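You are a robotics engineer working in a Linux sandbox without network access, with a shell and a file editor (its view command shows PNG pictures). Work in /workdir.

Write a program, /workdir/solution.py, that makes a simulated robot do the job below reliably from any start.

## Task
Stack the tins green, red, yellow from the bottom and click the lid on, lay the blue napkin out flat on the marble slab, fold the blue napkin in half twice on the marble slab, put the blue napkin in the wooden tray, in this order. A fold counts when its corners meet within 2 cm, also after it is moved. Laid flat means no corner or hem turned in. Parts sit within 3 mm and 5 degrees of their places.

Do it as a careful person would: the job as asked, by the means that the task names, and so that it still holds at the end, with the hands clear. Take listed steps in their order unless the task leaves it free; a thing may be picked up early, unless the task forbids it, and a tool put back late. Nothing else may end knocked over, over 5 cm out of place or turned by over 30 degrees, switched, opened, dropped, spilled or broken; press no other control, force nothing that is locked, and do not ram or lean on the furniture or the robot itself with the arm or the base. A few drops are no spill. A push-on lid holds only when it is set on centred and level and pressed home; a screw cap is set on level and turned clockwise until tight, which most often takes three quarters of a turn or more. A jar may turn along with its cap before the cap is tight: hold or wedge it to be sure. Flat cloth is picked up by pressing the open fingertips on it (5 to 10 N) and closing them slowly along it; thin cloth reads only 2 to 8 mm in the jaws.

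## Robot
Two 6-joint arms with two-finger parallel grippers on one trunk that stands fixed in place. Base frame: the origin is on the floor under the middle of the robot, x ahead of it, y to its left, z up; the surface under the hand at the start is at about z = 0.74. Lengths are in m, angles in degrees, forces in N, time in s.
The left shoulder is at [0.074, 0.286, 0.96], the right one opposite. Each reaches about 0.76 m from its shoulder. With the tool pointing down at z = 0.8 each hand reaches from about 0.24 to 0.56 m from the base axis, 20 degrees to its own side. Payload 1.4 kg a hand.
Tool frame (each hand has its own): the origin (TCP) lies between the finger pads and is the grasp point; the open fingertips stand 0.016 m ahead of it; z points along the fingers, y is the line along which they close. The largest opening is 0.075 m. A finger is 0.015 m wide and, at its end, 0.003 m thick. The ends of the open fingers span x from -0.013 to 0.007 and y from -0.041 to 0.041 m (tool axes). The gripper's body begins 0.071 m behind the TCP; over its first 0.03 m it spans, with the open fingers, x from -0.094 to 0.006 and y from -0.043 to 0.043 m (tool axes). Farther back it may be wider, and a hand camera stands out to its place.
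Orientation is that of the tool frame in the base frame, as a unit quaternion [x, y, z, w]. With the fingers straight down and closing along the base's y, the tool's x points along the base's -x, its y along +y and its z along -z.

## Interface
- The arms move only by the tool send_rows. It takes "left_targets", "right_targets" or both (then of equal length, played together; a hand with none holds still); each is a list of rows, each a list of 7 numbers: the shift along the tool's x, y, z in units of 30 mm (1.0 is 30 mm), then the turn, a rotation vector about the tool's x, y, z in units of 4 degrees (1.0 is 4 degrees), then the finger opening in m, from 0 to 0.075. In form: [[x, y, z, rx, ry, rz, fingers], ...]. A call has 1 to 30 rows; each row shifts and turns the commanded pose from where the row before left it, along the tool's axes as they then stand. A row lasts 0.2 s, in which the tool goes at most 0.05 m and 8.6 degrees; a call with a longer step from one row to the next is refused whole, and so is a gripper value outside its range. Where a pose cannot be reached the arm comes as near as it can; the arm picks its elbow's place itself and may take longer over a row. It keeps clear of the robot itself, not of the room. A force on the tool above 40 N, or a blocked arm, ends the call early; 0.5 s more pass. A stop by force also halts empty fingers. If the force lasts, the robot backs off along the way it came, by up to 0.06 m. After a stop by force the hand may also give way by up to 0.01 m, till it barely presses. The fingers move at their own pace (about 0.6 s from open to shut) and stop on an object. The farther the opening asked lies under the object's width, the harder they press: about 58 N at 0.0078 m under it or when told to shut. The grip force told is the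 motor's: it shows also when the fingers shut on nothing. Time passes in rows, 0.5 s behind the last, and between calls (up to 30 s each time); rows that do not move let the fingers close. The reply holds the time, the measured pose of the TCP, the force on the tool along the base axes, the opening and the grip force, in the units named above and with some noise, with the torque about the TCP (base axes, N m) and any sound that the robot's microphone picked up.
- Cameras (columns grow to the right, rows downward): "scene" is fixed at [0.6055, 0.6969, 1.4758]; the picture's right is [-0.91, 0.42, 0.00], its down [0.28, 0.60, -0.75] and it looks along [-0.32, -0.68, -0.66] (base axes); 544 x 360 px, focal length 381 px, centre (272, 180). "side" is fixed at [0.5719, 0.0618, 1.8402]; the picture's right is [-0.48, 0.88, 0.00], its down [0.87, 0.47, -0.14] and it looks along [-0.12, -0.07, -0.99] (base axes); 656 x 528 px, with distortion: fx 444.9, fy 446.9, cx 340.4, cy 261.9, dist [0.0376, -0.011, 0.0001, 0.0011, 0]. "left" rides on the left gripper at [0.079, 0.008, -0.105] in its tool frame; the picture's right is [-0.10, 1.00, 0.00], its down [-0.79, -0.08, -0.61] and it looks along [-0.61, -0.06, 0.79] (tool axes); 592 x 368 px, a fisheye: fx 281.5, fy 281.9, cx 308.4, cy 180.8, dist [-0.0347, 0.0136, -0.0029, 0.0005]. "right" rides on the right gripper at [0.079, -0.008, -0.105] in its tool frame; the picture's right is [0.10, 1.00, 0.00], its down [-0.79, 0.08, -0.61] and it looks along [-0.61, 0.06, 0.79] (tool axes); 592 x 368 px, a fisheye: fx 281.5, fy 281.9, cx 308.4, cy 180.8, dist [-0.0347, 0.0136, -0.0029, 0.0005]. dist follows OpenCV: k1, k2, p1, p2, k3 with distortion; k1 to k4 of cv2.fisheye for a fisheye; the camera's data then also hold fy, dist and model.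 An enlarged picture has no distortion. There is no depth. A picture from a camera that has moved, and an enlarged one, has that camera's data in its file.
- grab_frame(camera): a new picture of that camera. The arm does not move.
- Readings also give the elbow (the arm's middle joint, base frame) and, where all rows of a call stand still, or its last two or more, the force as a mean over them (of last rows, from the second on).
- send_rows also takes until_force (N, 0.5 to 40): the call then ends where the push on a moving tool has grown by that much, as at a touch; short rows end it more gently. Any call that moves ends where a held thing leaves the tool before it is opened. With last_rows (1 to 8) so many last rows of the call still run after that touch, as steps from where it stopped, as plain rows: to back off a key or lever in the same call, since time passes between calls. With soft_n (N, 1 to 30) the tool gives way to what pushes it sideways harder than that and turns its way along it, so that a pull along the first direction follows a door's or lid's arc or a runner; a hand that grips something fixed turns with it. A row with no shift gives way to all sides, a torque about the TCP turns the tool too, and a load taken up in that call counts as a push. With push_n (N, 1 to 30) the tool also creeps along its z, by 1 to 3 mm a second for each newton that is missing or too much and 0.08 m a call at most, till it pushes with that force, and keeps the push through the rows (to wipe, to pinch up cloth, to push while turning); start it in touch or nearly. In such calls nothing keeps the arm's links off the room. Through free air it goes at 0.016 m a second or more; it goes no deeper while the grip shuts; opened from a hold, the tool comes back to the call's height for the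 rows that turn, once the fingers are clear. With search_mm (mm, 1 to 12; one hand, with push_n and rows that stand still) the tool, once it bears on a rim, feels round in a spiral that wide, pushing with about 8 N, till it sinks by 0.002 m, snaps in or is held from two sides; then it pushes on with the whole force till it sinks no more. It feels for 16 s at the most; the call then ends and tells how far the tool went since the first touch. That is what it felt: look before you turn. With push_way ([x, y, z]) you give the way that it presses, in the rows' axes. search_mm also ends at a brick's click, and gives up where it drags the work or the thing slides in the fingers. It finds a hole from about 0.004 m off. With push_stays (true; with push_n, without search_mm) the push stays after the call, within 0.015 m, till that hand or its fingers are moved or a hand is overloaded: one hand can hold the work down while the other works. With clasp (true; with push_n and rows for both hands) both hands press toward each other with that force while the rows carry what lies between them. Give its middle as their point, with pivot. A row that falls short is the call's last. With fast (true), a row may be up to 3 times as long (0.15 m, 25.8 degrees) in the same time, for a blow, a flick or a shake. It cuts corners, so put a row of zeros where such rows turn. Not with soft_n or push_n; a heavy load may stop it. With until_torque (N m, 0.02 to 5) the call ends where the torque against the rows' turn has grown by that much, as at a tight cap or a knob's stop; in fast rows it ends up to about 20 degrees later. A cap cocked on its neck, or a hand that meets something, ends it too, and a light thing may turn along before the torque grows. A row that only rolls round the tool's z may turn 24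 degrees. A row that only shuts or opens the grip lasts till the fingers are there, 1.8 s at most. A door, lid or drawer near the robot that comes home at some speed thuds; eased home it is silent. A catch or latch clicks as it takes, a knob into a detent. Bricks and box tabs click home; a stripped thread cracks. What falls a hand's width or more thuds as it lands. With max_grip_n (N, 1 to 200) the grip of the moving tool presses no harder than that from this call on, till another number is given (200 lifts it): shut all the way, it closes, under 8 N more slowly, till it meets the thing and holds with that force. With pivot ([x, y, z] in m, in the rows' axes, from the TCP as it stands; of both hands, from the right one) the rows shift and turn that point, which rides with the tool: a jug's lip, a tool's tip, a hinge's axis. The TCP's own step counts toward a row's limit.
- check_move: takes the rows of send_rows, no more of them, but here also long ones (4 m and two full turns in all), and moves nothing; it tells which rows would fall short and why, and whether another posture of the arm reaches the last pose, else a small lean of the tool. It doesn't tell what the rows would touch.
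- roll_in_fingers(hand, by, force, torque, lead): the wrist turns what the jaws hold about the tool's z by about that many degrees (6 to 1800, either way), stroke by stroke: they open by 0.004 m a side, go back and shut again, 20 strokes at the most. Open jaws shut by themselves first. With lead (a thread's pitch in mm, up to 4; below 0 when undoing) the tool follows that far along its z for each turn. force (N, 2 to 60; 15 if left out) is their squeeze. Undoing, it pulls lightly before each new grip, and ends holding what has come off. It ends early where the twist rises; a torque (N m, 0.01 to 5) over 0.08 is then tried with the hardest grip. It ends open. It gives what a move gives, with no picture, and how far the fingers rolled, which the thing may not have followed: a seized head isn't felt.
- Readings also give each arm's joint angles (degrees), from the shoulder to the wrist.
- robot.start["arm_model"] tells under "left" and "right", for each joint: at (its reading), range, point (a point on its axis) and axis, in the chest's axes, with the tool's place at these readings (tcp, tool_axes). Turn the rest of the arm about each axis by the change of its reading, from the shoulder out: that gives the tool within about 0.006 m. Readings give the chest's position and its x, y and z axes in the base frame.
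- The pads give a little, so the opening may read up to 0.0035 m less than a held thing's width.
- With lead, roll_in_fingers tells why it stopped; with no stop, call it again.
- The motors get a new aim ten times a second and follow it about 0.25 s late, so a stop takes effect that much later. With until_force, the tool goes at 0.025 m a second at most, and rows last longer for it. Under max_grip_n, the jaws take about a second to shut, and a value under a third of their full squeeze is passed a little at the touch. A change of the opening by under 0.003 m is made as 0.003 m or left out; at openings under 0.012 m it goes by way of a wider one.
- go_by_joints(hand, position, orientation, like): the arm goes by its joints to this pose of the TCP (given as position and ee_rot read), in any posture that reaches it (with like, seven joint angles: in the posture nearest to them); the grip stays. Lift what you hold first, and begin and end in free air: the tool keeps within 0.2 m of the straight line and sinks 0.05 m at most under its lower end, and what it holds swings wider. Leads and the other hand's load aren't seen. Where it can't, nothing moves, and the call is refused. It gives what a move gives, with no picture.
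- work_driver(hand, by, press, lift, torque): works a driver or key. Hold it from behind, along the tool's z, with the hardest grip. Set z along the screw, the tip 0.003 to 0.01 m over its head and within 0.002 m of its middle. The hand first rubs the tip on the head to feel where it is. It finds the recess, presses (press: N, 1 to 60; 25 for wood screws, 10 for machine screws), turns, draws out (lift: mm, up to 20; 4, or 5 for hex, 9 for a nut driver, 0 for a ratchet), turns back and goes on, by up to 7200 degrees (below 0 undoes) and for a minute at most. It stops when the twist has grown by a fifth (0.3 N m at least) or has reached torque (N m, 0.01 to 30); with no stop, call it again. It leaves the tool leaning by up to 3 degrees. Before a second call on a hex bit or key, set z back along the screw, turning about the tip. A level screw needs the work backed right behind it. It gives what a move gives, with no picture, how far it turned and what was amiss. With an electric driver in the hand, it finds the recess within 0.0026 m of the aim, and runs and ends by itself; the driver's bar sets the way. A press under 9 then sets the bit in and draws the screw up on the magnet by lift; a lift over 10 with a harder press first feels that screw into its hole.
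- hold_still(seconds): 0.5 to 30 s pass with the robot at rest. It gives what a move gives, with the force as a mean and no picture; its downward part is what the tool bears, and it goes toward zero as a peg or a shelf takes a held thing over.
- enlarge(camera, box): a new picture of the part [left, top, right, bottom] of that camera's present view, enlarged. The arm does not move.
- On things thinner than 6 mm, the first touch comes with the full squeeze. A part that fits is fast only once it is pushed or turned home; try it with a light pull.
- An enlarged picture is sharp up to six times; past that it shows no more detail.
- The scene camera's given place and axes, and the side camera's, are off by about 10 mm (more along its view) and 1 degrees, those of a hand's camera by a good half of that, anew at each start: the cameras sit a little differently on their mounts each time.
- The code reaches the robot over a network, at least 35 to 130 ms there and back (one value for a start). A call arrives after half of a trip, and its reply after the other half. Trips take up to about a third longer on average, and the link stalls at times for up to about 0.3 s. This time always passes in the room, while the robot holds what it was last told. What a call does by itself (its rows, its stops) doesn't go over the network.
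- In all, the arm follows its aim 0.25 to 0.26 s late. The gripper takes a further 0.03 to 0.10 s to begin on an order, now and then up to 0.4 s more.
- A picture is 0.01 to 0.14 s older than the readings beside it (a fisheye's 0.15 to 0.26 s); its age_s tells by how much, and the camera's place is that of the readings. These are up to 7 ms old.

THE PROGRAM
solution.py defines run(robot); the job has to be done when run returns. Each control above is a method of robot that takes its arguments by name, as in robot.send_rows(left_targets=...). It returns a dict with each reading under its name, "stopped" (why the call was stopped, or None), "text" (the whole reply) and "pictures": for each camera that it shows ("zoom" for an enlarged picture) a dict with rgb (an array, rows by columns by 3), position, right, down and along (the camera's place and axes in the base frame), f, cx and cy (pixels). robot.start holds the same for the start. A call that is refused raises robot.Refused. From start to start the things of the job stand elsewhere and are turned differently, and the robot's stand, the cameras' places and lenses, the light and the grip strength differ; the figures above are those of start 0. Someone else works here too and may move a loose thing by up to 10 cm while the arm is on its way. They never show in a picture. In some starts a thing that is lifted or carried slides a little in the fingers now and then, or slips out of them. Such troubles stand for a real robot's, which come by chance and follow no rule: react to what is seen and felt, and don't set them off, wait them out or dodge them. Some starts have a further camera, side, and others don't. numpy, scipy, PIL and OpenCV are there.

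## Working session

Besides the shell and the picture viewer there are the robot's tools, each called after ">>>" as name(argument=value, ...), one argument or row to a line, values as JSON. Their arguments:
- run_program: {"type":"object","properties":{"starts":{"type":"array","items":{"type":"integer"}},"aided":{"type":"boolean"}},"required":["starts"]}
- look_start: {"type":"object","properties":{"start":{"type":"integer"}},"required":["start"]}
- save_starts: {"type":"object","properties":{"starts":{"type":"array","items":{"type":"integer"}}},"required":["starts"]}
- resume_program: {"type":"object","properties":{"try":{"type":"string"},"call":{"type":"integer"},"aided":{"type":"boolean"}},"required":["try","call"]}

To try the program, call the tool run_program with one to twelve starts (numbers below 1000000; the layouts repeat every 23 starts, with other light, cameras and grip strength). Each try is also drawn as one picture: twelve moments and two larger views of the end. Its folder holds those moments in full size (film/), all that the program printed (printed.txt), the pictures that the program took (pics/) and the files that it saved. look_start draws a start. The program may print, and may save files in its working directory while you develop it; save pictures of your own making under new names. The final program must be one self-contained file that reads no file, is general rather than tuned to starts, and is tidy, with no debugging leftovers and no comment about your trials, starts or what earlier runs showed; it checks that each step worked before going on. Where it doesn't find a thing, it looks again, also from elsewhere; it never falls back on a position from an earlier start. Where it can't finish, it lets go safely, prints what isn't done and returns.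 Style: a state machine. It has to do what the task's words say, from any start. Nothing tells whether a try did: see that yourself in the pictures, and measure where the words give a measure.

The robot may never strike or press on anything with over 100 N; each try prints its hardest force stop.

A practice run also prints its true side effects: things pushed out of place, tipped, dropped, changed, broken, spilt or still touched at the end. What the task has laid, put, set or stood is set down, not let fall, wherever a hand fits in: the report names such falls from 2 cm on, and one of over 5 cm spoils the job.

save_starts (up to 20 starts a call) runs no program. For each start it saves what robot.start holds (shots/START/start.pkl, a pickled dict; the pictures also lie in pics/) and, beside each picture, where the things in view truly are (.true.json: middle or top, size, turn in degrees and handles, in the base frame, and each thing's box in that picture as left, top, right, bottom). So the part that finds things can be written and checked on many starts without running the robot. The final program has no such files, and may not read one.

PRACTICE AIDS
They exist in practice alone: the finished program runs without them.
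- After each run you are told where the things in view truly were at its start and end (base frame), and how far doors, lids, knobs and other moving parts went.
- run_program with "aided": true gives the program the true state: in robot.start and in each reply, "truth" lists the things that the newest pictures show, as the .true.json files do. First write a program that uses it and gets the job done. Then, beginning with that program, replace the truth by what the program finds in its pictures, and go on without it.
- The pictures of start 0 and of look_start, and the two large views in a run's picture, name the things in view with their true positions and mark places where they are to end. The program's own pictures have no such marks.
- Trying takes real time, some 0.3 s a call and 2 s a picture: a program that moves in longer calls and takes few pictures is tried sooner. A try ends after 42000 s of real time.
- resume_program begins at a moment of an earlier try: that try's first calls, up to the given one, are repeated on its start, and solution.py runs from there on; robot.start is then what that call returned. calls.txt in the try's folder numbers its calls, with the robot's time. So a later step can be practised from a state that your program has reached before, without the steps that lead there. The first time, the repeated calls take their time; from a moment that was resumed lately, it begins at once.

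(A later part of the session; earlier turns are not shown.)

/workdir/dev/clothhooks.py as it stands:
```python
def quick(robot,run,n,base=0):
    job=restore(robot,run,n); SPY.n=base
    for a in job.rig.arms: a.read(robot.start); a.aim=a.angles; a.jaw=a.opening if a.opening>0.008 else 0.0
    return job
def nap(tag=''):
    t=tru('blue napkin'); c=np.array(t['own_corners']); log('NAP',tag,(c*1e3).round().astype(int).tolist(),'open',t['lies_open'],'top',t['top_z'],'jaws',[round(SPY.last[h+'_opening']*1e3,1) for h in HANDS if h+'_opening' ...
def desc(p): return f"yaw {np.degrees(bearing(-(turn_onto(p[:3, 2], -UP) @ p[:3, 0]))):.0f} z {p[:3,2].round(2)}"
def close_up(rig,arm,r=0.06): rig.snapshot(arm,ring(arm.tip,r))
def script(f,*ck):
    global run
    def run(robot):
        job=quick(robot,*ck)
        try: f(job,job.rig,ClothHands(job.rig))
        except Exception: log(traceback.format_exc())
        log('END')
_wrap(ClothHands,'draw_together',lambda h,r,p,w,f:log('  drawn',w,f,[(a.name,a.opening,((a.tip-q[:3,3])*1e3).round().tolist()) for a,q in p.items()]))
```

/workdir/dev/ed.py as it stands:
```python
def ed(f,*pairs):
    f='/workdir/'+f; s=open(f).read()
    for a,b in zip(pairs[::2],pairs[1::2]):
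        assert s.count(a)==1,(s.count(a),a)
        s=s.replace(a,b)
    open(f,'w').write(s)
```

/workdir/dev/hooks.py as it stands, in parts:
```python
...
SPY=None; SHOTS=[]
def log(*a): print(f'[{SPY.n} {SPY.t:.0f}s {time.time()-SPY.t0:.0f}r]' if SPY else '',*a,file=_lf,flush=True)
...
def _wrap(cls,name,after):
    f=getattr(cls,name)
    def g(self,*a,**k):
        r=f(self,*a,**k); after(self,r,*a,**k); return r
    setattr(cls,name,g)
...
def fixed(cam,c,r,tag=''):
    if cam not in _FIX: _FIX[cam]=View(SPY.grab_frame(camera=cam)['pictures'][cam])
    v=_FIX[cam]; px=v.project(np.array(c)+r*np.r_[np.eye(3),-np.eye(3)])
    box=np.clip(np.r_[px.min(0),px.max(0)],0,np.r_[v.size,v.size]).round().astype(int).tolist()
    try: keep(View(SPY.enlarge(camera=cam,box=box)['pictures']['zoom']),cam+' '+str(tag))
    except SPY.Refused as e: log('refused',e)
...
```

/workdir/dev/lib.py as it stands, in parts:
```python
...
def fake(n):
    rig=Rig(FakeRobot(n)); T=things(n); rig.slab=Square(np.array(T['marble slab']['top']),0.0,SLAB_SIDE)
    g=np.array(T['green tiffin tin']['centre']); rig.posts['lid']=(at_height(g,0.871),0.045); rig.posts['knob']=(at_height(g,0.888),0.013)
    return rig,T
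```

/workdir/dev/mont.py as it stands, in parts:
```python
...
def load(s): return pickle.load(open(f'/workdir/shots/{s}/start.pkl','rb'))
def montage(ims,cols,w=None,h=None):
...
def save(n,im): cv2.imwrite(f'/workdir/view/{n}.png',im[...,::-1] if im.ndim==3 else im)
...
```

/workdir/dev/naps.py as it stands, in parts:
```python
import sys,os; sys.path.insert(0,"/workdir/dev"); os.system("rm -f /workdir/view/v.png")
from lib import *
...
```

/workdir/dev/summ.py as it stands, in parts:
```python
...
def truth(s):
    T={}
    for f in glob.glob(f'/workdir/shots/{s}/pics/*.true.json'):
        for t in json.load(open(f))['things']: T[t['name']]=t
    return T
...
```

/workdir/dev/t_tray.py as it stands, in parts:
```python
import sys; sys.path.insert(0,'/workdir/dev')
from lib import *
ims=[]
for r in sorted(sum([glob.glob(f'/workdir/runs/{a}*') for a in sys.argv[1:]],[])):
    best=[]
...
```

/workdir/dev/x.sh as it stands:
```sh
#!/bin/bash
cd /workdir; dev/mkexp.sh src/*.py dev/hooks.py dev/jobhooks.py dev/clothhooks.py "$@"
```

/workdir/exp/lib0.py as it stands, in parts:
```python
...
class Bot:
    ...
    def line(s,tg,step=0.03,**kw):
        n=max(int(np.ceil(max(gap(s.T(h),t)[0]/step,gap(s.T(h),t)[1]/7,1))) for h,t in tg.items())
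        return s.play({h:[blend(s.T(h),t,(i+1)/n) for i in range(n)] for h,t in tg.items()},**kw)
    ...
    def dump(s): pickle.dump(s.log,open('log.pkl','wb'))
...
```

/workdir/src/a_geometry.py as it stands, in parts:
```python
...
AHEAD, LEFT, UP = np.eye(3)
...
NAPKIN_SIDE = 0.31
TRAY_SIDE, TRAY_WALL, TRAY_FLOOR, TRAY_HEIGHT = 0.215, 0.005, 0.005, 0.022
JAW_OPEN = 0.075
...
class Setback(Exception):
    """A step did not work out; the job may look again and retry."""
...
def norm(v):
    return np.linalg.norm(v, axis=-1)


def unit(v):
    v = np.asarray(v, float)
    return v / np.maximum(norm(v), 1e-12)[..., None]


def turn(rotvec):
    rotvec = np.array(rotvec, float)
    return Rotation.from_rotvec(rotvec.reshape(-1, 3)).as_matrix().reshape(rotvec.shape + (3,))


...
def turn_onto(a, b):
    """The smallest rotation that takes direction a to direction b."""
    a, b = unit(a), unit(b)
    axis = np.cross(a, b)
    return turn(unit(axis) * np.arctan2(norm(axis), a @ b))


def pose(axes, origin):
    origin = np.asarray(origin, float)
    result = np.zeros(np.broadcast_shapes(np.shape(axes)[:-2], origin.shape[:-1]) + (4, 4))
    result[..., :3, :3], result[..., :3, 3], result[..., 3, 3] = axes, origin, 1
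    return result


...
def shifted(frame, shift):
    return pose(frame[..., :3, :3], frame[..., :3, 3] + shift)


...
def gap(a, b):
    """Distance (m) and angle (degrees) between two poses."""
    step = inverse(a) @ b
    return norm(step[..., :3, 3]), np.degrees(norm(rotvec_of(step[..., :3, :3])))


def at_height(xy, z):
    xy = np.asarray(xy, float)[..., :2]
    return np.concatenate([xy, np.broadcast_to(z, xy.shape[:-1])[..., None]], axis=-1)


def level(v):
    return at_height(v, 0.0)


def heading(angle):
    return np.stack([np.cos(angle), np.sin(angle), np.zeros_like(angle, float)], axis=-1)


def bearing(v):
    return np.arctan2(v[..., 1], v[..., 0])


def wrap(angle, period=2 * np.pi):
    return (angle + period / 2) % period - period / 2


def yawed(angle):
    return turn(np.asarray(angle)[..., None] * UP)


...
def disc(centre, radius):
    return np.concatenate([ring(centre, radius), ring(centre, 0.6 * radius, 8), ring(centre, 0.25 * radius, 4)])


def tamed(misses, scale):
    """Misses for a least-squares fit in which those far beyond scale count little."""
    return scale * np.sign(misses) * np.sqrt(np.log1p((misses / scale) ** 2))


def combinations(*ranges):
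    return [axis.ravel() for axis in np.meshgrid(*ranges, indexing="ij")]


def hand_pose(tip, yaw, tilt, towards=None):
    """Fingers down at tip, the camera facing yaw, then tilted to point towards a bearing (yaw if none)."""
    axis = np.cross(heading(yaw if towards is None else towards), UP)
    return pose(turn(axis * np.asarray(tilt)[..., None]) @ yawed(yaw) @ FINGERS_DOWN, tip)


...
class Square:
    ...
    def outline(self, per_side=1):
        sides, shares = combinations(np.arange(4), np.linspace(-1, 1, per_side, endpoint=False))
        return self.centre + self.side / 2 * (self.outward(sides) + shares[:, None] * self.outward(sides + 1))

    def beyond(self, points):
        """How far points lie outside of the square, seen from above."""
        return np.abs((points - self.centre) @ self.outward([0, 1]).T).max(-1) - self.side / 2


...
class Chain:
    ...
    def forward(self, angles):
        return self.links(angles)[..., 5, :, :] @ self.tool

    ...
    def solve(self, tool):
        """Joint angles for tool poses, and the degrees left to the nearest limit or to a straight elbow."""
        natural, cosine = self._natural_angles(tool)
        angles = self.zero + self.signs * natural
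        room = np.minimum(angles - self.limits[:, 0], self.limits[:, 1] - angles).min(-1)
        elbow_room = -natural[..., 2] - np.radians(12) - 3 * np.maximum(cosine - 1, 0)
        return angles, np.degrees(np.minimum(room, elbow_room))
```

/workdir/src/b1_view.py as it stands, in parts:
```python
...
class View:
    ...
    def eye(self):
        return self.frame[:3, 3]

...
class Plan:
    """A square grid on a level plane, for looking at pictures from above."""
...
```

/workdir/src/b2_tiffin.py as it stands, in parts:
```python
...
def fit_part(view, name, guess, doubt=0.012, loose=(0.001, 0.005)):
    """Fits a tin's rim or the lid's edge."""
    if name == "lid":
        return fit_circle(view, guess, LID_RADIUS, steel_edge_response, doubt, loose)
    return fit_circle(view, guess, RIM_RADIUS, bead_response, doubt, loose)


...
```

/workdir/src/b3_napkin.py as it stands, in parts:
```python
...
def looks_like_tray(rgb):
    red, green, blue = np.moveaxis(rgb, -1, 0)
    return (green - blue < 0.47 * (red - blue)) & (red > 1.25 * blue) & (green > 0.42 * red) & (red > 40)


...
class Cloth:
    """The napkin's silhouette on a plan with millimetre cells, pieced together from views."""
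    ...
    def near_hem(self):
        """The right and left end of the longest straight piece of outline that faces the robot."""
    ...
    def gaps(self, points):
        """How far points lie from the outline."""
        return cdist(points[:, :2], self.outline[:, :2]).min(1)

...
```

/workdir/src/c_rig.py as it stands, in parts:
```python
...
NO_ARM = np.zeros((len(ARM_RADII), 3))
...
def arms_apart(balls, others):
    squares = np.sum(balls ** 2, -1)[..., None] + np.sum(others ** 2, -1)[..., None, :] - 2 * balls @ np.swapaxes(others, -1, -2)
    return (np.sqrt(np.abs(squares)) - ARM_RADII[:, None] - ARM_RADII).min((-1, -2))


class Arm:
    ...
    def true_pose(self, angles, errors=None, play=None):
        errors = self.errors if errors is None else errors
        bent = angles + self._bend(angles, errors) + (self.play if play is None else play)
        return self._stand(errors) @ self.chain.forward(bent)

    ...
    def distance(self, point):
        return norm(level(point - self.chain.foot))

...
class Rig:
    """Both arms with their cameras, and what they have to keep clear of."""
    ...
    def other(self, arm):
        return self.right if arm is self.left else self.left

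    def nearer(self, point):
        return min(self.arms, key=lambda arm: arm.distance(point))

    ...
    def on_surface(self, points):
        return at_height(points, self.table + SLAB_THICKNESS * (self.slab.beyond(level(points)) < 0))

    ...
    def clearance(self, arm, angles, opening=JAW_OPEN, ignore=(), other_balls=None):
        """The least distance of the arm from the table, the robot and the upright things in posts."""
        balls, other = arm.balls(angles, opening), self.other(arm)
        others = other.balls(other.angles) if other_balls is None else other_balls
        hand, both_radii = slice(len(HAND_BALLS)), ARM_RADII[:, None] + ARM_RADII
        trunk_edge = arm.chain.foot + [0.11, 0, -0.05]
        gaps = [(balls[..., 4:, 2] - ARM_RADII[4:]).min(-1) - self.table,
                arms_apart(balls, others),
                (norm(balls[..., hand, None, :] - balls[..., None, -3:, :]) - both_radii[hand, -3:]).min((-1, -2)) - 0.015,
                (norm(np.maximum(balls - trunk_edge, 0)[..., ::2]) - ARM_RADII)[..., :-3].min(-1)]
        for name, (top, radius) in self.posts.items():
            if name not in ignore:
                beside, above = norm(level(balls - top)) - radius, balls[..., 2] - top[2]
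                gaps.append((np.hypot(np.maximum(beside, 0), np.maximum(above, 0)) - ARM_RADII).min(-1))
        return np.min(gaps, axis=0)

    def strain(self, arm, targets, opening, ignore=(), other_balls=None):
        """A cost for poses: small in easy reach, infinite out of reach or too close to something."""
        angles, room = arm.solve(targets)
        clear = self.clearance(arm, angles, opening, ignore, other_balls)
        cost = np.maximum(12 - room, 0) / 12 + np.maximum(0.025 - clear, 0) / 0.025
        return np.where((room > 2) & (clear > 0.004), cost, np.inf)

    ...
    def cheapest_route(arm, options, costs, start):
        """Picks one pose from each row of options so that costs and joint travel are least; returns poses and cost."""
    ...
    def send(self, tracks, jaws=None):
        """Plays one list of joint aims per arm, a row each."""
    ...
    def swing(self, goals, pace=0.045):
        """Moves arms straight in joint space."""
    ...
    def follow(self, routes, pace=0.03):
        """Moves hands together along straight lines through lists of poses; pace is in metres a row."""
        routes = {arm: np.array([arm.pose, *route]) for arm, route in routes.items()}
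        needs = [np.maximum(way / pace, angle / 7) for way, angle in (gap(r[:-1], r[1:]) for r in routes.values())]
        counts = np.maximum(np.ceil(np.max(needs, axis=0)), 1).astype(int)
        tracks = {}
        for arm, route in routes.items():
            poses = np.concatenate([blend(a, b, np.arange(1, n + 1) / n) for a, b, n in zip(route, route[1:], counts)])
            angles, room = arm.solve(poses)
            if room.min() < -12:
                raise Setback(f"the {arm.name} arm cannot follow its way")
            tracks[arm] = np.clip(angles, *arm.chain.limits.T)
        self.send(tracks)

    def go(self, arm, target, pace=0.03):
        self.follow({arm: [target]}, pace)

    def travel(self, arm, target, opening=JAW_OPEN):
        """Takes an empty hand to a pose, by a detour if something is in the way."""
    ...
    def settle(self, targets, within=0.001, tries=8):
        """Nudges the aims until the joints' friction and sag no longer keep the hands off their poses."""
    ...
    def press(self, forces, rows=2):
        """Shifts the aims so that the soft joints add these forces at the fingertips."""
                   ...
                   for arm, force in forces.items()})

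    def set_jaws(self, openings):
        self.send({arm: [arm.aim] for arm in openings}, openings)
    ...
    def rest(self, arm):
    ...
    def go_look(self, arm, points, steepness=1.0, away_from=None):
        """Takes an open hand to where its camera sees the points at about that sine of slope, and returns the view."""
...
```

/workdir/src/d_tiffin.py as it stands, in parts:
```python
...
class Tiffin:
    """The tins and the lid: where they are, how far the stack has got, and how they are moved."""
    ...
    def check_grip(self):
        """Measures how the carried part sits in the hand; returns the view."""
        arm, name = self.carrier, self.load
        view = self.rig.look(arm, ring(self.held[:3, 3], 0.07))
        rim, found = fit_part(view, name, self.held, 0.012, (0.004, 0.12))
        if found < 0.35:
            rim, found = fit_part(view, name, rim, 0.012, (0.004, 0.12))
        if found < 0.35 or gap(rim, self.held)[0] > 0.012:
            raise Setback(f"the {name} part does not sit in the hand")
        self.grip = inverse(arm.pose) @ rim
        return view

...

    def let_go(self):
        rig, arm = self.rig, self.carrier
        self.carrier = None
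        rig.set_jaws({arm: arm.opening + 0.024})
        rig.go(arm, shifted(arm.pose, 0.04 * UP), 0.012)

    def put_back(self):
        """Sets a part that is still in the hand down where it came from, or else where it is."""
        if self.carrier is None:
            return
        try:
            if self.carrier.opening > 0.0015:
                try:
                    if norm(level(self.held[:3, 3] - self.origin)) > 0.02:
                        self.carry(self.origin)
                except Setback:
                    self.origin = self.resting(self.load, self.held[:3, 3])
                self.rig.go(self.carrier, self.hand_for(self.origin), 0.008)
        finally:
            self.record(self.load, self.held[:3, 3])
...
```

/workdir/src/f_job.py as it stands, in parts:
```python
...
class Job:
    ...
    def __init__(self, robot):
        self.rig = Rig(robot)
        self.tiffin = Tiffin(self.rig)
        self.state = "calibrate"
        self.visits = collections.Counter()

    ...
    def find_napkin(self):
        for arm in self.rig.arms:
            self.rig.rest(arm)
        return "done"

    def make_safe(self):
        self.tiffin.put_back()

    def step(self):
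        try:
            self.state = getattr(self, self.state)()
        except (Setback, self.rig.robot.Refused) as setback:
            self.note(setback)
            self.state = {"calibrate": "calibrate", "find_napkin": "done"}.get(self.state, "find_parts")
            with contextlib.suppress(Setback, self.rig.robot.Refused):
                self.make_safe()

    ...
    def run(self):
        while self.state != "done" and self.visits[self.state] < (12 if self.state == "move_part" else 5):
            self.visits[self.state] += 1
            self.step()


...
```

View /workdir/view/v.png

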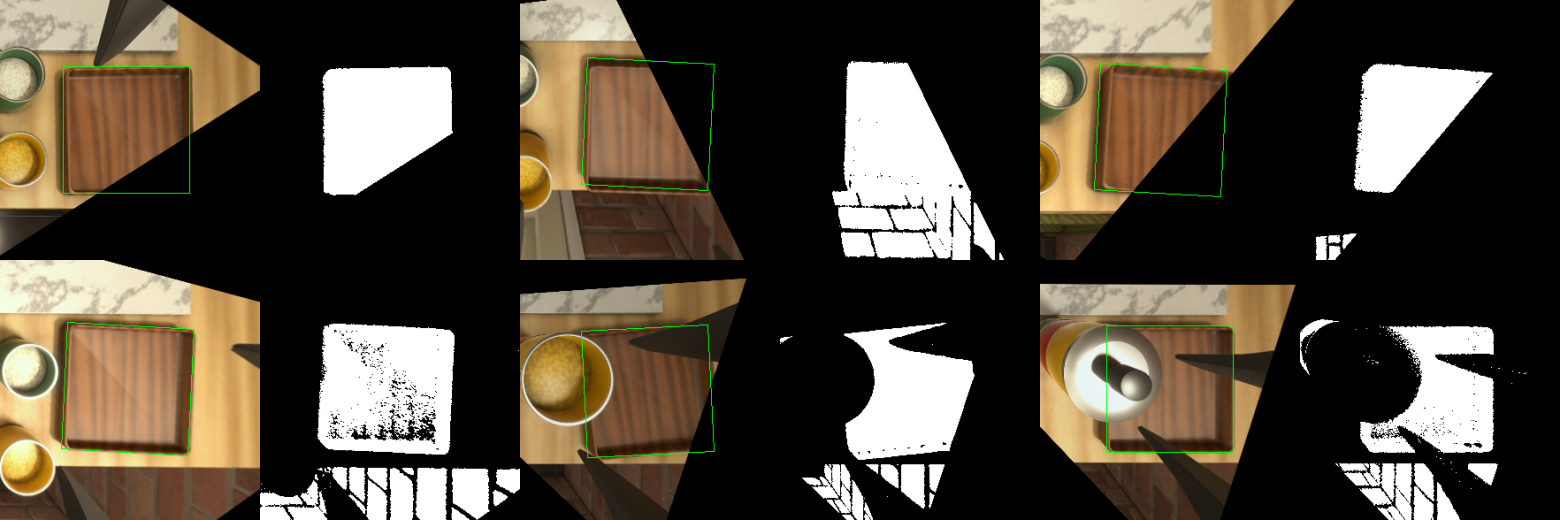

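```bash
cd /workdir && cat > /tmp/e.py <<'EOF'
import sys; sys.path.insert(0,'/workdir/dev')
from ed import ed
ed('src/c_rig.py',
'np.array([arm.pose, *route]) for arm, route in routes.items()}','np.array([arm.true_pose(arm.aim), *route]) for arm, route in routes.items()}',
'.min(-1) - self.table,','.min(-1) - self.table - TRAY_HEIGHT + 0.004,')
ed('src/b3_napkin.py','green - blue < 0.47','green - blue < 0.49')
ed('src/d_tiffin.py',
'''        rim, found = fit_part(view, name, self.held, 0.012, (0.004, 0.12))
        if found < 0.35:
            rim, found = fit_part(view, name, rim, 0.012, (0.004, 0.12))
        if found < 0.35 or gap(rim, self.held)[0] > 0.012:''',
'''        rim, found = fit_part(view, name, self.held, 0.012, (0.004, 0.12))
        for guess in (rim, self.held):
            if found < 0.35:
                rim, found = fit_part(view, name, guess, 0.02, (0.008, 0.25))
        if found < 0.35 or gap(rim, self.held)[0] > 0.015:''')
ed('src/a_geometry.py','''def tamed(misses, scale):
    """Misses for a least-squares fit in which those far beyond scale count little."""
    return scale * np.sign(misses) * np.sqrt(np.log1p((misses / scale) ** 2))


''','')
EOF
python3 /tmp/e.py; grep -n tamed src/*.py
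cat > src/e_cloth.py <<'EOF'


# ---------------------------------------------------------------- handling cloth

@dataclass
class Bite:
    """A pinch at the cloth's edge: the point on the edge, the direction into the cloth, and how much that direction matters."""
    edge: np.ndarray
    inward: np.ndarray
    keenness: float = 3.0
    depth: float = 0.028

    @property
    def width(self):
        return self.depth + 0.01

    @property
    def middle(self):
        return self.edge + (self.depth - self.width / 2) * self.inward


def drape(start, end, count=7):
    """Points from a high start to a low end along which hanging cloth is laid out without slack."""
    heights = np.linspace(1, 0, count)[:, None]
    return end + level(start - end) * heights ** 1.7 + (start - end) * UP * heights


class ClothHands:
    """Pinching cloth up, carrying it and letting it go, with one hand or both."""

    def __init__(self, rig):
        self.rig = rig
        self.holders = []

    # ------------------------------------------------------------ planning

    def pinch_options(self, arm, bite, other_balls, goal):
        """The cheapest hand poses for a bite, with both fingertips level, and their costs."""
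        rolls, tilts = np.radians(combinations(np.arange(-112, 113, 8), np.arange(-42, 46, 6)))
        yaws = arm.outward(bite.middle) + rolls
        fingertips = bite.middle + np.array([-1, 1])[:, None, None] * bite.width / 2 * heading(yaws + np.pi / 2)
        surfaces = self.rig.on_surface(fingertips)[..., 2]
        lowest_edge = np.clip(0.05 * tilts, -0.008, 0.006)[:, None] * AHEAD
        poses = hand_pose(at_height(fingertips.mean(0), surfaces.max(0)), yaws, tilts) @ pose(np.eye(3), -lowest_edge)
        askew = wrap(yaws + np.pi / 2 - bearing(bite.inward), np.pi)
        overturn = 0 if goal is None else np.maximum(np.abs(yaws + goal[1] - arm.outward(goal[0])) - 1.85, 0)
        costs = (sum(self.rig.strain(arm, shifted(poses, lift * UP), 0.04, other_balls=other_balls) for lift in (0, 0.035))
                 + bite.keenness * (askew ** 2 + overturn ** 2) + tilts ** 2 + 0.02 * rolls ** 2 + 200 * np.ptp(surfaces, axis=0))
        cheapest = np.argsort(costs)[:100]
        return poses[cheapest], costs[cheapest]

    def plan_pinches(self, bites, goals=None):
        """A pose for each hand's bite, and their cost; a hand's goal is a point and the twist that it is to have there."""
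        other_balls = NO_ARM if len(bites) == 2 else None
        poses, costs = zip(*(self.pinch_options(arm, bite, other_balls, (goals or {}).get(arm)) for arm, bite in bites.items()))
        total = costs[0]
        if len(bites) == 2:
            first, second = (arm.balls(arm.solve(options)[0], 0.04) for arm, options in zip(bites, poses))
            apart = arms_apart(first[:, None], second)
            total = costs[0][:, None] + costs[1] + np.where(apart > 0.012, np.maximum(1 - apart / 0.04, 0), np.inf)
        picks = np.unravel_index(total.argmin(), total.shape)
        return {arm: options[pick] for arm, options, pick in zip(bites, poses, picks)}, total.min()

    def nearest_route(self, arm, start, wishes, other_balls):
        """Hand poses at the wished places, turned no more than reach and room demand, least of all at the end."""
        rolls, outward, sideways = np.radians(combinations(np.arange(-60, 61, 15), np.arange(-45, 91, 15), np.arange(-45, 46, 15)))
        bearings = arm.outward(wishes[:, None, :3, 3])
        leans = outward[:, None] * heading(bearings - np.pi / 2) + sideways[:, None] * heading(bearings)
        options = pose(turn(leans) @ yawed(rolls) @ wishes[:, None, :3, :3], wishes[:, None, :3, 3])
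        weights = 0.5 + 8 * np.linspace(0, 1, len(wishes))[:, None] ** 8
        costs = 3 * self.rig.strain(arm, options, 0.025, other_balls=other_balls) + weights * (norm(leans) ** 2 + 2 * rolls ** 2)
        return self.rig.cheapest_route(arm, options, costs, start)

    def plan_carry(self, starts, ways, twist=0.0, lean=0.0):
        """Routes through each hand's points, and their cost; the hands turn by twist and end leaning into the last leg."""
        ways = {arm: np.array([starts[arm][:3, 3], *way]) for arm, way in ways.items()}
        legs = np.diff(list(ways.values()), axis=1)
        counts = np.ceil(norm(legs).max(0) / 0.05).astype(int)
        shares = np.linspace(0, 1, counts.sum() + 1)[1:]
        lean_axis = np.cross(UP, unit(level(legs[:, -1].sum(0))))
        turns = turn(lean * shares[:, None] ** 2 * lean_axis) @ yawed(twist * np.minimum(2 * shares, 1))
        wishes = {arm: pose(turns @ starts[arm][:3, :3],
                            np.concatenate([np.linspace(a, b, n + 1)[1:] for a, b, n in zip(way, way[1:], counts)]))
                  for arm, way in ways.items()}
        plans = []
        for order in itertools.permutations(ways):
            routes, total, balls = {}, 0.0, None if len(ways) == 1 else NO_ARM
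            for arm in order:
                routes[arm], cost = self.nearest_route(arm, starts[arm], wishes[arm], balls)
                total, balls = total + cost, arm.balls(arm.solve(routes[arm])[0], 0.025)[:, None]
            plans.append((routes, total / len(shares)))
        return min(plans, key=lambda plan: plan[1])

    # ------------------------------------------------------------ doing

    @staticmethod
    def holds_cloth(arm):
        return 0.0008 < arm.opening < 0.02

    def pinch(self, bites, goals=None):
        """Takes hold of the cloth with each hand; one that comes up empty tries again, wider and harder."""
        poses, cost = self.plan_pinches(bites, goals)
        if np.isinf(cost):
            raise Setback("the napkin cannot be pinched there")
        for arm, target in poses.items():
            self.rig.travel(arm, shifted(target, 0.035 * UP - 0.025 * target[:3, 2]), bites[arm].width)
        self.holders += bites
        for extra in range(3):
            self.draw_together(poses, max(bite.width for bite in bites.values()) + 0.008 * extra, 9 + 2 * extra)
            poses = {arm: target for arm, target in poses.items() if not self.holds_cloth(arm)}
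            if not poses:
                return
            self.rig.follow({arm: [shifted(target, 0.02 * UP)] for arm, target in poses.items()}, 0.01)
        raise Setback("the cloth did not come up between the fingers")

    def draw_together(self, poses, width, force):
        """Presses the open fingertips on the cloth and closes them slowly."""
        rig = self.rig
        rig.set_jaws(dict.fromkeys(poses, width))
        over = {arm: shifted(target, 0.006 * UP) for arm, target in poses.items()}
        rig.follow({arm: [shifted(target, 0.025 * UP), target] for arm, target in over.items()}, 0.015)
        rig.settle(over, 0.0012, 3)
        relaxed = {arm: arm.aim for arm in poses}
        rig.press({arm: -force * UP for arm in poses}, 3)
        openings = np.r_[np.arange(width, 0.005, -0.004), 0]
        with contextlib.suppress(Setback):
            rig.send({arm: [arm.aim] * len(openings) for arm in poses}, dict.fromkeys(poses, openings))
        rig.set_jaws(dict.fromkeys(poses, 0.0))
        rig.swing(relaxed, 0.01)

    def carry(self, ways, twist=0.0, lean=0.0, pace=0.03):
        """Takes the holding hands through their points."""
        routes, cost = self.plan_carry({arm: arm.pose for arm in ways}, ways, twist, lean)
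        if np.isinf(cost):
            raise Setback("no free way for the napkin")
        self.rig.follow(routes, pace)
        if not all(map(self.holds_cloth, ways)):
            raise Setback("the napkin slipped from the fingers")

    def release(self, arms):
        """Opens the jaws and draws the fingers out backwards."""
        rig, arms = self.rig, list(arms)
        self.holders = [arm for arm in self.holders if arm not in arms]
        rig.set_jaws(dict.fromkeys(arms, 0.025))
        steps = np.array([[0.012, 0], [0.024, 0], [0.035, 0.002], [0.04, 0.015], [0.04, 0.035]])
        rig.follow({arm: self.nearest_route(arm, arm.pose, shifted(arm.pose, steps @ [-arm.pose[:3, 2], UP]), None)[0]
                    for arm in arms}, 0.014)

    def smooth(self, arm, point, outward):
        """Pins the cloth at a point with one fingertip while the other sweeps outward just above it."""
        rig = self.rig
        start = self.plan_pinches({arm: Bite(point + 0.04 * outward, -outward)})[0][arm]
        start = shifted(start, 0.005 * UP - 0.03 * outward)
        outward = start[:3, 1] * np.sign(start[:3, 1] @ outward)
        start[:3, :3] = turn_onto(outward, outward + 0.05 * UP) @ start[:3, :3]
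        rig.travel(arm, shifted(start, 0.04 * UP), 0.004)
        rig.go(arm, start, 0.015)
        rig.settle({arm: start}, 0.0015, 3)
        rig.press({arm: -6 * UP})
        openings = np.linspace(0.011, JAW_OPEN, 12)
        track = arm.solve(shifted(start, openings[:, None] / 2 * (outward + 0.05 * UP)))[0]
        rig.send({arm: track + arm.aim - arm.solve(start)[0]}, {arm: openings})
        rig.go(arm, shifted(arm.pose, 0.05 * UP), 0.015)
EOF
cat > src/e_napkin.py <<'EOF'


class Napkin:
    """The napkin: how it lies, and how it is spread, folded and put away."""

    def __init__(self, rig):
        self.rig, self.hands = rig, ClothHands(rig)
        self.cloth, self.trail = None, None

    @property
    def bench(self):
        """The near middle of the free place, in reach of both arms, where the napkin is spread."""
        x, y, _ = self.rig.slab.centre
        return np.array([max(x - 0.11, 0.32), min(y - 0.01, 0.02), self.rig.slab.centre[2]])

    # ------------------------------------------------------------ looking

    def observe(self, centre, radius):
        """Looks with the free hands till the part of the napkin that lies around a point has been seen."""
        rig, plan, views = self.rig, Plan(centre, 0.33, 0.001), []
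        plan.points = rig.on_surface(plan.points)
        points = rig.on_surface(disc(centre, radius))
        arm = rig.other(self.hands.holders[0]) if self.hands.holders else rig.nearer(centre)
        if not self.hands.holders:
            rig.rest(rig.other(arm))
        while len(points) > 3 and len(views) < 4:
            views.append(rig.go_look(arm, points))
            self.cloth = Cloth(plan, views)
            points = self.cloth.hidden
            if self.hands.holders:
                points = points[norm(points - centre) < radius]

    def search(self):
        """Finds the napkin where it was last seen, or else round the slab."""
        slab = self.rig.slab.centre
        zones = [slab + [0.1, -0.32, 0], slab, self.bench + 0.15 * AHEAD, slab + [0.1, 0.3, 0], slab + [0, -0.55, 0]]
        for zone in zones if self.cloth is None else [self.cloth.centre, *zones]:
            with contextlib.suppress(Setback):
                return self.observe(zone, 0.2)
        raise Setback("the napkin is nowhere in sight")

    def shows_near_hem(self):
        right, left = self.cloth.near_hem()
        return norm(left - right) > 0.87 * NAPKIN_SIDE

    def has_shape(self, depth, width, slack):
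        """Whether the napkin is a rectangle of these measures, with all of its corners out."""
        corners = self.cloth.corners()
        sides = np.roll(corners, -1, 0) - corners
        border = (corners + np.linspace(0, 1, 12)[:, None, None] * sides).reshape(-1, 3)
        return np.abs(norm(sides) - [depth, width] * 2).max() < slack and self.cloth.gaps(border).max() < slack

    def lies_flat(self):
        return self.has_shape(NAPKIN_SIDE, NAPKIN_SIDE, 0.012) and self.rig.slab.beyond(self.cloth.outline).max() < 0.002

    # ------------------------------------------------------------ spreading

    def corner_bite(self, arm, outward, offset):
        """A bite in the arm's reach, on a hem if possible, about offset from the napkin's outermost point in a direction."""
        cloth = self.cloth
        tip = cloth.outline[np.argmax(cloth.outline @ outward)]
        costs = 30 * np.abs(norm(cloth.outline - tip) - offset) - cloth.hemness + 30 * np.maximum(arm.distance(cloth.outline) - 0.6, 0)
        options = [(costs[i], Bite(cloth.outline[i], cloth.inward[i], 0.7)) for i in np.argsort(costs)[:60:4]]
        return min(options, key=lambda option: option[0] + self.hands.plan_pinches({arm: option[1]})[1])[1]

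    def draw_out(self):
        """Lets the napkin hang from one hand and drags it out across the bench, so that a corner trails."""
        rig = self.rig
        arm = rig.right if rig.right.distance(self.cloth.outline).min() < 0.6 else rig.left
        rig.rest(rig.other(arm))
        self.trail = np.sign(arm.chain.foot[1]) * LEFT
        end = self.bench + 0.07 * AHEAD - 0.13 * self.trail + 0.025 * UP
        start = at_height(end + 0.5 * self.trail, rig.table + 0.42)
        start[1] = min(start[1], rig.slab.centre[1] + 0.1)
        spokes = self.cloth.outline[arm.distance(self.cloth.outline) < max(0.6, arm.distance(self.cloth.centre))] - self.cloth.centre
        self.hands.pinch({arm: self.corner_bite(arm, spokes[norm(spokes).argmax()], 0.0)})
        self.hands.carry({arm: [arm.tip + 0.15 * UP, *drape(start, end)]})
        self.hands.release([arm])
        self.observe(end + 0.17 * self.trail, 0.2)

    def lay_away(self, span, twist=0.0):
        """Lets the napkin hang between the hands and drags it away from the robot; the hand that has held longer lets go."""
        rig = self.rig
        start = self.bench + 0.31 * UP
        sides = {rig.left: span / 2 * LEFT, rig.right: -span / 2 * LEFT}
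        end = self.within_reach(self.bench + 0.35 * AHEAD + 0.05 * UP, sides, 0.7)
        self.hands.carry({arm: [arm.tip + 0.12 * UP, *drape(start, end) + side] for arm, side in sides.items()}, twist)
        self.hands.release(self.hands.holders[:1])
        self.observe(end - 0.27 * AHEAD, 0.18)

    @staticmethod
    def within_reach(middle, sides, reach):
        """Draws a point between the hands towards the robot till neither hand is farther than reach from its arm's foot."""
        limits = [arm.chain.foot[0] + np.sqrt(reach ** 2 - (middle + side - arm.chain.foot)[1] ** 2) for arm, side in sides.items()]
        return np.r_[min(middle[0], *limits), middle[1:]]

    def stretch(self):
        """Takes the drawn-out napkin by both ends and lays it away."""
        rig = self.rig
        trailing = rig.left if self.trail[1] > 0 else rig.right
        leading = rig.other(trailing)
        for arm in rig.arms:
            rig.rest(arm)
        self.hands.pinch({leading: self.corner_bite(leading, -self.trail, 0.0), trailing: self.corner_bite(trailing, self.trail, 0.06)})
        self.lay_away(norm(rig.left.tip - rig.right.tip) + 0.01)

    def change_grip(self):
        """Takes the trailing corner with the free hand and lays the napkin away again."""
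        rig = self.rig
        arm = rig.other(self.hands.holders[0])
        self.hands.pinch({arm: self.corner_bite(arm, np.sign(arm.chain.foot[1]) * 0.2 * LEFT - AHEAD, 0.04)})
        self.lay_away(norm(rig.left.tip - rig.right.tip))

    # ------------------------------------------------------------ laying flat and folding

    def take_near_hem(self, goal):
        """Pinches the near hem with both hands; returns their offsets from its middle once it runs across, and the twist to that."""
        rig = self.rig
        right, left = self.cloth.near_hem()
        along = unit(level(left - right))
        inward, twist = np.cross(along, UP), np.pi / 2 - bearing(along)
        plans = []
        for insets in itertools.product((0.045, 0.06, 0.075), repeat=2):
            bites = {rig.left: Bite(left - insets[0] * along, inward), rig.right: Bite(right + insets[1] * along, inward)}
            sides = {arm: (bite.edge - (left + right) / 2) @ along * LEFT for arm, bite in bites.items()}
            goals = {arm: (goal + side, twist) for arm, side in sides.items()}
            plans.append((self.hands.plan_pinches(bites, goals)[1] + 10 * sum(insets), bites, goals, sides))
        _, bites, goals, sides = min(plans, key=lambda plan: plan[0])
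        for arm in rig.arms:
            rig.rest(arm)
        self.hands.pinch(bites, goals)
        return sides, twist

    def turn_round(self):
        """Takes the near hem and lays the napkin away, so that its other hem trails."""
        sides, twist = self.take_near_hem(self.bench)
        self.lay_away(np.ptp([side[1] for side in sides.values()]), twist)

    def lay_flat(self):
        """Lets the napkin hang by its near hem over the far side of the slab and draws it out towards the robot."""
        slab = self.rig.slab.centre
        end = slab - (NAPKIN_SIDE / 2 - 0.025) * AHEAD + 0.028 * UP
        sides, twist = self.take_near_hem(end)
        start = self.within_reach(slab + 0.21 * AHEAD + 0.30 * UP, sides, 0.73)
        self.hands.carry({arm: [arm.tip + 0.14 * UP, *drape(start, end) + side] for arm, side in sides.items()}, twist, 0.9, 0.02)
        self.hands.release(sides)
        self.observe(slab, 0.22)
EOF
python3 - <<'EOF'
import sys; sys.path.insert(0,'/workdir/dev')
from ed import ed
ed('src/f_job.py',
'''        self.tiffin = Tiffin(self.rig)
''','''        self.tiffin = Tiffin(self.rig)
        self.napkin = Napkin(self.rig)
''',
'''        for arm in self.rig.arms:
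            self.rig.rest(arm)
        return "done"

    def make_safe(self):
        self.tiffin.put_back()
''','''        self.napkin.search()
        return "draw_out"

    def draw_out(self):
        self.napkin.draw_out()
        return "stretch"

    def stretch(self):
        self.napkin.stretch()
        return "change_grip"

    def change_grip(self):
        if self.napkin.shows_near_hem():
            self.napkin.let_go()
            return "lay_flat"
        self.napkin.change_grip()
        return "change_grip"

    def lay_flat(self):
        self.napkin.lay_flat()
        return "done" if self.napkin.lies_flat() else "turn_round"

    def turn_round(self):
        self.napkin.turn_round()
        return "change_grip"

    def make_safe(self):
        self.tiffin.put_back()
        self.napkin.put_down()
''',
'''{"calibrate": "calibrate", "find_napkin": "done"}.get(self.state, "find_parts")''',
'''{"calibrate": "calibrate", "find_parts": "find_parts", "move_part": "find_parts"}.get(self.state, "find_napkin")''',
'''(12 if self.state == "move_part" else 5)''','''(12 if self.state in ("move_part", "change_grip") else 4)''')
ed('src/e_napkin.py','''    # ------------------------------------------------------------ laying flat and folding
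''','''    def let_go(self):
        """Lets go of the far corner and looks at the whole napkin."""
        self.hands.release(self.hands.holders)
        self.observe(self.cloth.centre, 0.21)

    def put_down(self):
        """Lowers whatever the hands still hold onto the bench and lets go."""
        hands = self.hands
        hands.holders = [arm for arm in hands.holders if hands.holds_cloth(arm)]
        if hands.holders:
            try:
                middle = np.mean([arm.tip for arm in hands.holders], axis=0)
                if middle[2] > self.bench[2] + 0.07:
                    hands.carry({arm: [arm.tip - middle + self.bench + [0.12, 0, 0.04]] for arm in hands.holders})
            finally:
                hands.release(hands.holders)

    # ------------------------------------------------------------ laying flat and folding
''')
EOF
```

```text
(no output)
```

```bash
cd /workdir && cat > dev/dry.py <<'EOF'
import sys,time; sys.path.insert(0,'/workdir/dev')
from lib import *
import lib
def send(s,tracks,jaws=None):
    for a,t in tracks.items():
        P=a.chain.forward(np.array([a.aim,*t])); w,an=gap(P[:-1],P[1:])
        if w.max()>0.049 or an.max()>8.5: print('STEP',w.max().round(3),an.max().round(1),end=' ')
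        a.aim=a.angles=t[-1]; a.jaw=np.ravel((jaws or {}).get(a,a.jaw))[-1]; a.opening=max(a.jaw,0.002)
Rig.send=send
class PV:
    def __init__(s,poly): s.poly=np.array(poly)
    def shows(s,p): return np.ones(p.shape[:-1],bool)
    def sample(s,p):
        m=np.ones(p.shape[:-1],bool)
        for a,b in zip(s.poly,np.roll(s.poly,-1,0)): m&=(p-a)@np.cross(UP,b-a)>0
        st=((p[...,:2]%0.0344)<0.008).any(-1)
        return np.where((m&~st)[...,None],np.float32([50,80,130]),np.where(m[...,None],np.float32([150,150,150]),np.float32([175,130,70])))
def setc(n,c,poly):
    pl=Plan(c,0.33,0.001); pl.points=n.rig.on_surface(pl.points); n.cloth=Cloth(pl,[PV(c+level(poly))])
def rect(a,b): return np.array([[-a,-b],[a,-b],[a,b],[-a,b]])/2
SH=[None]
Napkin.observe=lambda n,c,r: setc(n,c,SH[0])
for name in ('plan_carry',):
    def w(f): 
        def g(*a,**k): r=f(*a,**k); print(f'c{r[1]:.1f}',end=' '); return r
        return g
    setattr(ClothHands,name,w(getattr(ClothHands,name)))
_p=ClothHands.pinch
def pinch(h,b,g=None): print(f'p{h.plan_pinches(b,g)[1]:.1f}',end=' '); _p(h,b,g)
ClothHands.pinch=pinch
def do(name,f,shape):
    SH[0]=shape; t=time.time(); print('|',name,end=' ')
    try: f()
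    except Setback as e: print('SETBACK',e,end=' ')
    print(f'{time.time()-t:.0f}s',end=' ')
if __name__=='__main__':
  for s in map(int,sys.argv[1:]):
    rig,T=fake(s); n=Napkin(rig); print(s,rig.slab.centre[:2].round(2),end=' ')
    setc(n,at_height(T['blue napkin']['centre'],0.74),rect(0.16,0.11))
    do('draw',n.draw_out,[[0,-0.19],[0.1,-0.08],[0.02,0.19],[-0.02,0.19],[-0.1,-0.08]])
    tri=[[0.05,0.04],[0.25,-0.15],[0.25,0.15]]
    do('stretch',n.stretch,tri); do('grip',n.change_grip,rect(0.3,0.3)+[0.13,0]); do('go',n.let_go,rect(0.3,0.3))
    do('flat',n.lay_flat,rect(0.31,0.31)); print(n.lies_flat(),end=''); do('turn',n.turn_round,tri); print(flush=True)
EOF
(OMP_NUM_THREADS=1 python3 dev/dry.py 0 1 4 5 7 9 > /tmp/a & OMP_NUM_THREADS=1 python3 dev/dry.py 10 11 13 16 17 18 > /tmp/b; wait); cat /tmp/a /tmp/b
```

```text
0 [ 0.46 -0.06] | draw p0.0 c1.2 1s | stretch p0.3 c2.3 2s | grip p0.1 c1.9 2s | go 0s | flat p0.1 c2.4 3s True| turn p0.5 c2.4 3s 
1 [ 0.41 -0.01] | draw p0.0 c0.8 1s | stretch p0.3 c2.1 2s | grip p0.0 c1.7 2s | go 0s | flat p0.2 c2.5 3s True| turn p0.4 c1.7 2s 
4 [0.36 0.14] | draw p0.0 c0.9 1s | stretch p0.0 c2.4 2s | grip p0.0 c1.9 2s | go 0s | flat p0.2 c3.0 2s True| turn p4.3 c3.2 2s 
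5 [0.41 0.19] | draw p0.0 c1.0 1s | stretch p0.0 c2.4 2s | grip p0.0 c1.9 2s | go 0s | flat p0.2 c2.7 2s True| turn p0.5 c1.7 2s 
7 [0.46 0.29] | draw p0.2 c0.7 1s | stretch p0.0 c2.8 2s | grip p0.1 c1.7 2s | go 0s | flat p0.2 c2.8 2s True| turn p0.7 c2.4 2s 
9 [ 0.36 -0.06] | draw p0.0 c0.9 1s | stretch p0.3 c2.2 2s | grip p0.1 c1.6 2s | go 0s | flat p0.2 c3.4 2s True| turn p3.9 c3.5 2s 
10 [0.41 0.29] | draw p0.1 c0.9 1s | stretch p0.0 c2.4 2s | grip p0.0 c1.9 2s | go 0s | flat p0.2 c2.9 3s True| turn p0.3 c1.8 3s 
11 [0.36 0.24] | draw p0.1 c0.8 1s | stretch p0.0 c2.4 2s | grip p0.0 c1.9 2s | go 0s | flat p0.2 c3.3 3s True| turn p5.0 c3.2 2s 
13 [0.46 0.04] | draw p0.0 c1.1 1s | stretch p0.0 c2.8 2s | grip p0.1 c1.6 2s | go 0s | flat p0.2 c2.4 2s True| turn p0.2 c2.2 2s 
16 [ 0.51 -0.01] | draw p0.0 c1.1 1s | stretch p0.0 c4.6 2s | grip p0.3 c1.5 2s | go 0s | flat p0.1 c2.7 2s True| turn p0.4 c2.7 2s 
17 [ 0.51 -0.11] | draw p0.0 c1.4 1s | stretch p0.0 c3.3 2s | grip p0.7 c1.5 2s | go 0s | flat p0.4 c2.8 3s True| turn p0.4 c2.9 2s 
18 [0.36 0.04] | draw p0.0 c0.9 1s | stretch p0.0 c2.4 2s | grip p0.0 c1.9 2s | go 0s | flat p0.2 c3.2 2s True| turn p4.0 c3.1 2s 
```

```bash
cd /workdir && python3 - <<'EOF'
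import sys; sys.path.insert(0,'/workdir/dev')
from ed import ed
ed('src/e_napkin.py','''        sides, twist = self.take_near_hem(end)
''','''        end[0] = max(end[0], 0.245)
        sides, twist = self.take_near_hem(end)
''')
EOF
cat >> dev/clothhooks.py <<'EOF'
LASTN={}
def _ci(c,r,plan,views): LASTN['views']=list(views)
_wrap(Cloth,'__init__',_ci)
def _dump():
    os.makedirs('n',exist_ok=True); pickle.dump(LASTN['d'],open(f"n/{LASTN['d']['n']:04d}.pkl",'wb'))
def _obs(n,r,centre,*a):
    c=n.cloth; im=np.zeros(c.plan.points.shape,np.uint8)
    for v in LASTN['views'][::-1]:
        s=v.shows(c.plan.points); im[s]=v.sample(c.plan.points).clip(0,255)[s]
    t=SPY.truth.get('blue napkin'); sl=n.rig.slab; tc=None
    if t: tc=sl.centre+(np.array(t['own_corners'])-SPY.truth['marble slab']['top'])@yawed(sl.yaw).T
    who=[f.name for f in traceback.extract_stack() if f.name not in('g','_obs')][-1]
    LASTN['d']=dict(n=SPY.n,who=who,im=cv2.imencode('.png',im)[1],centre=centre,c=c.centre,outline=c.outline,hem=c.near_hem(),true=tc,open=t and t['lies_open'],bites=[],slab=sl.__dict__); _dump()
    log('  seen',who,len(LASTN['views']),'share',round(c.share,2),'hem',norm(np.diff(c.near_hem(),axis=0)).round(3),'open',t and t['lies_open'])
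_wrap(Napkin,'observe',_obs)
_pinch=ClothHands.pinch
def _pn(h,bites,goals=None):
    if 'd' in LASTN: LASTN['d']['bites']+=[(b.edge,b.inward) for b in bites.values()]; _dump()
    _pinch(h,bites,goals)
ClothHands.pinch=_pn
FILM=False
_follow=Rig.follow
def _fo(rig,routes,pace=0.03):
    r=np.array(list(routes.values())[0])
    if FILM and traceback.extract_stack()[-2].name=='carry' and r[:,2,3].max()>1.0:
        j=r[:,2,3].argmax()+1; _follow(rig,{a:q[:j] for a,q in routes.items()},pace)
        fixed('scene',np.mean([a.tip for a in routes],0)-0.16*UP,0.21,'hang'); routes={a:q[j:] for a,q in routes.items()}
    _follow(rig,routes,pace)
Rig.follow=_fo
Cloth.__getstate__=lambda c:{k:v for k,v in c.__dict__.items()}
Plan.__getstate__=lambda p:{**p.__dict__,'points':p.points.astype(np.float32)}
EOF
cat > dev/n.py <<'EOF'
#!/usr/bin/env python3
# n.py RUNGLOB cols size [who filter] [lo hi]
import sys,os; sys.path.insert(0,"/workdir/dev"); os.system("rm -f /workdir/view/v.png")
from lib import *
def recs(run):
    for r in sorted(sum([glob.glob(f'/workdir/runs/{a}')+glob.glob(f'/workdir/runs/{a}_*') for a in run.split(',')],[])):
        for f in sorted(glob.glob(r+'/n/*.pkl')):
            d=pickle.load(open(f,'rb')); d['name']=os.path.basename(r).replace('_start','/'); yield d
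def draw(d,size,R=0.23):
    im=cv2.imdecode(d['im'],1); o=d['outline']; c=(o.min(0)+o.max(0))/2; k=size/(2*R); h=(len(im)-1)/2000
    px=lambda p:tuple(((np.array(p)-c)[:2]*k+size/2).round().astype(int).tolist())
    M=np.array([[k/1000,0,(d['centre'][0]-h-c[0])*k+size/2],[0,k/1000,(d['centre'][1]-h-c[1])*k+size/2]])
    im=cv2.warpAffine(cv2.GaussianBlur(im,(0,0),max(0.3,350/k)),M,(size,size))
    if d['true'] is not None:
        for i,p in enumerate(d['true']): cv2.circle(im,px(p),4,[(255,0,0),(255,255,0),(0,255,0),(255,0,255)][i],2)
    for e,i in d['bites']: cv2.line(im,px(e-0.01*i),px(e+0.028*i),(255,60,0),3)
    cv2.line(im,px(d['hem'][0]-0.008*AHEAD),px(d['hem'][1]-0.008*AHEAD),(0,255,0),1)
    for j,t in enumerate([f"{d['name']} {d['n']}",f"{d['who']} {d['open']}"]):
        for col,w in (((0,0,0),3),((255,255,255),1)): cv2.putText(im,t,(2,[11,size-4][j]),0,0.42,col,w,cv2.LINE_AA)
    return im
if __name__=='__main__':
    a=sys.argv[1:]; ds=[d for d in recs(a[0]) if (len(a)<4 or any(t in d['who'] for t in a[3].split(','))) and (len(a)<6 or int(a[4])<=d['n']<=int(a[5]))]
    print(len(ds)); save('v',montage([draw(d,int(a[2]),float(os.environ.get('R',0.23))) for d in ds],int(a[1])))
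EOF
chmod +x dev/n.py; echo 'FILM=True' > exp/film.py; dev/x.sh exp/film.py
```

```text
(no output)
```

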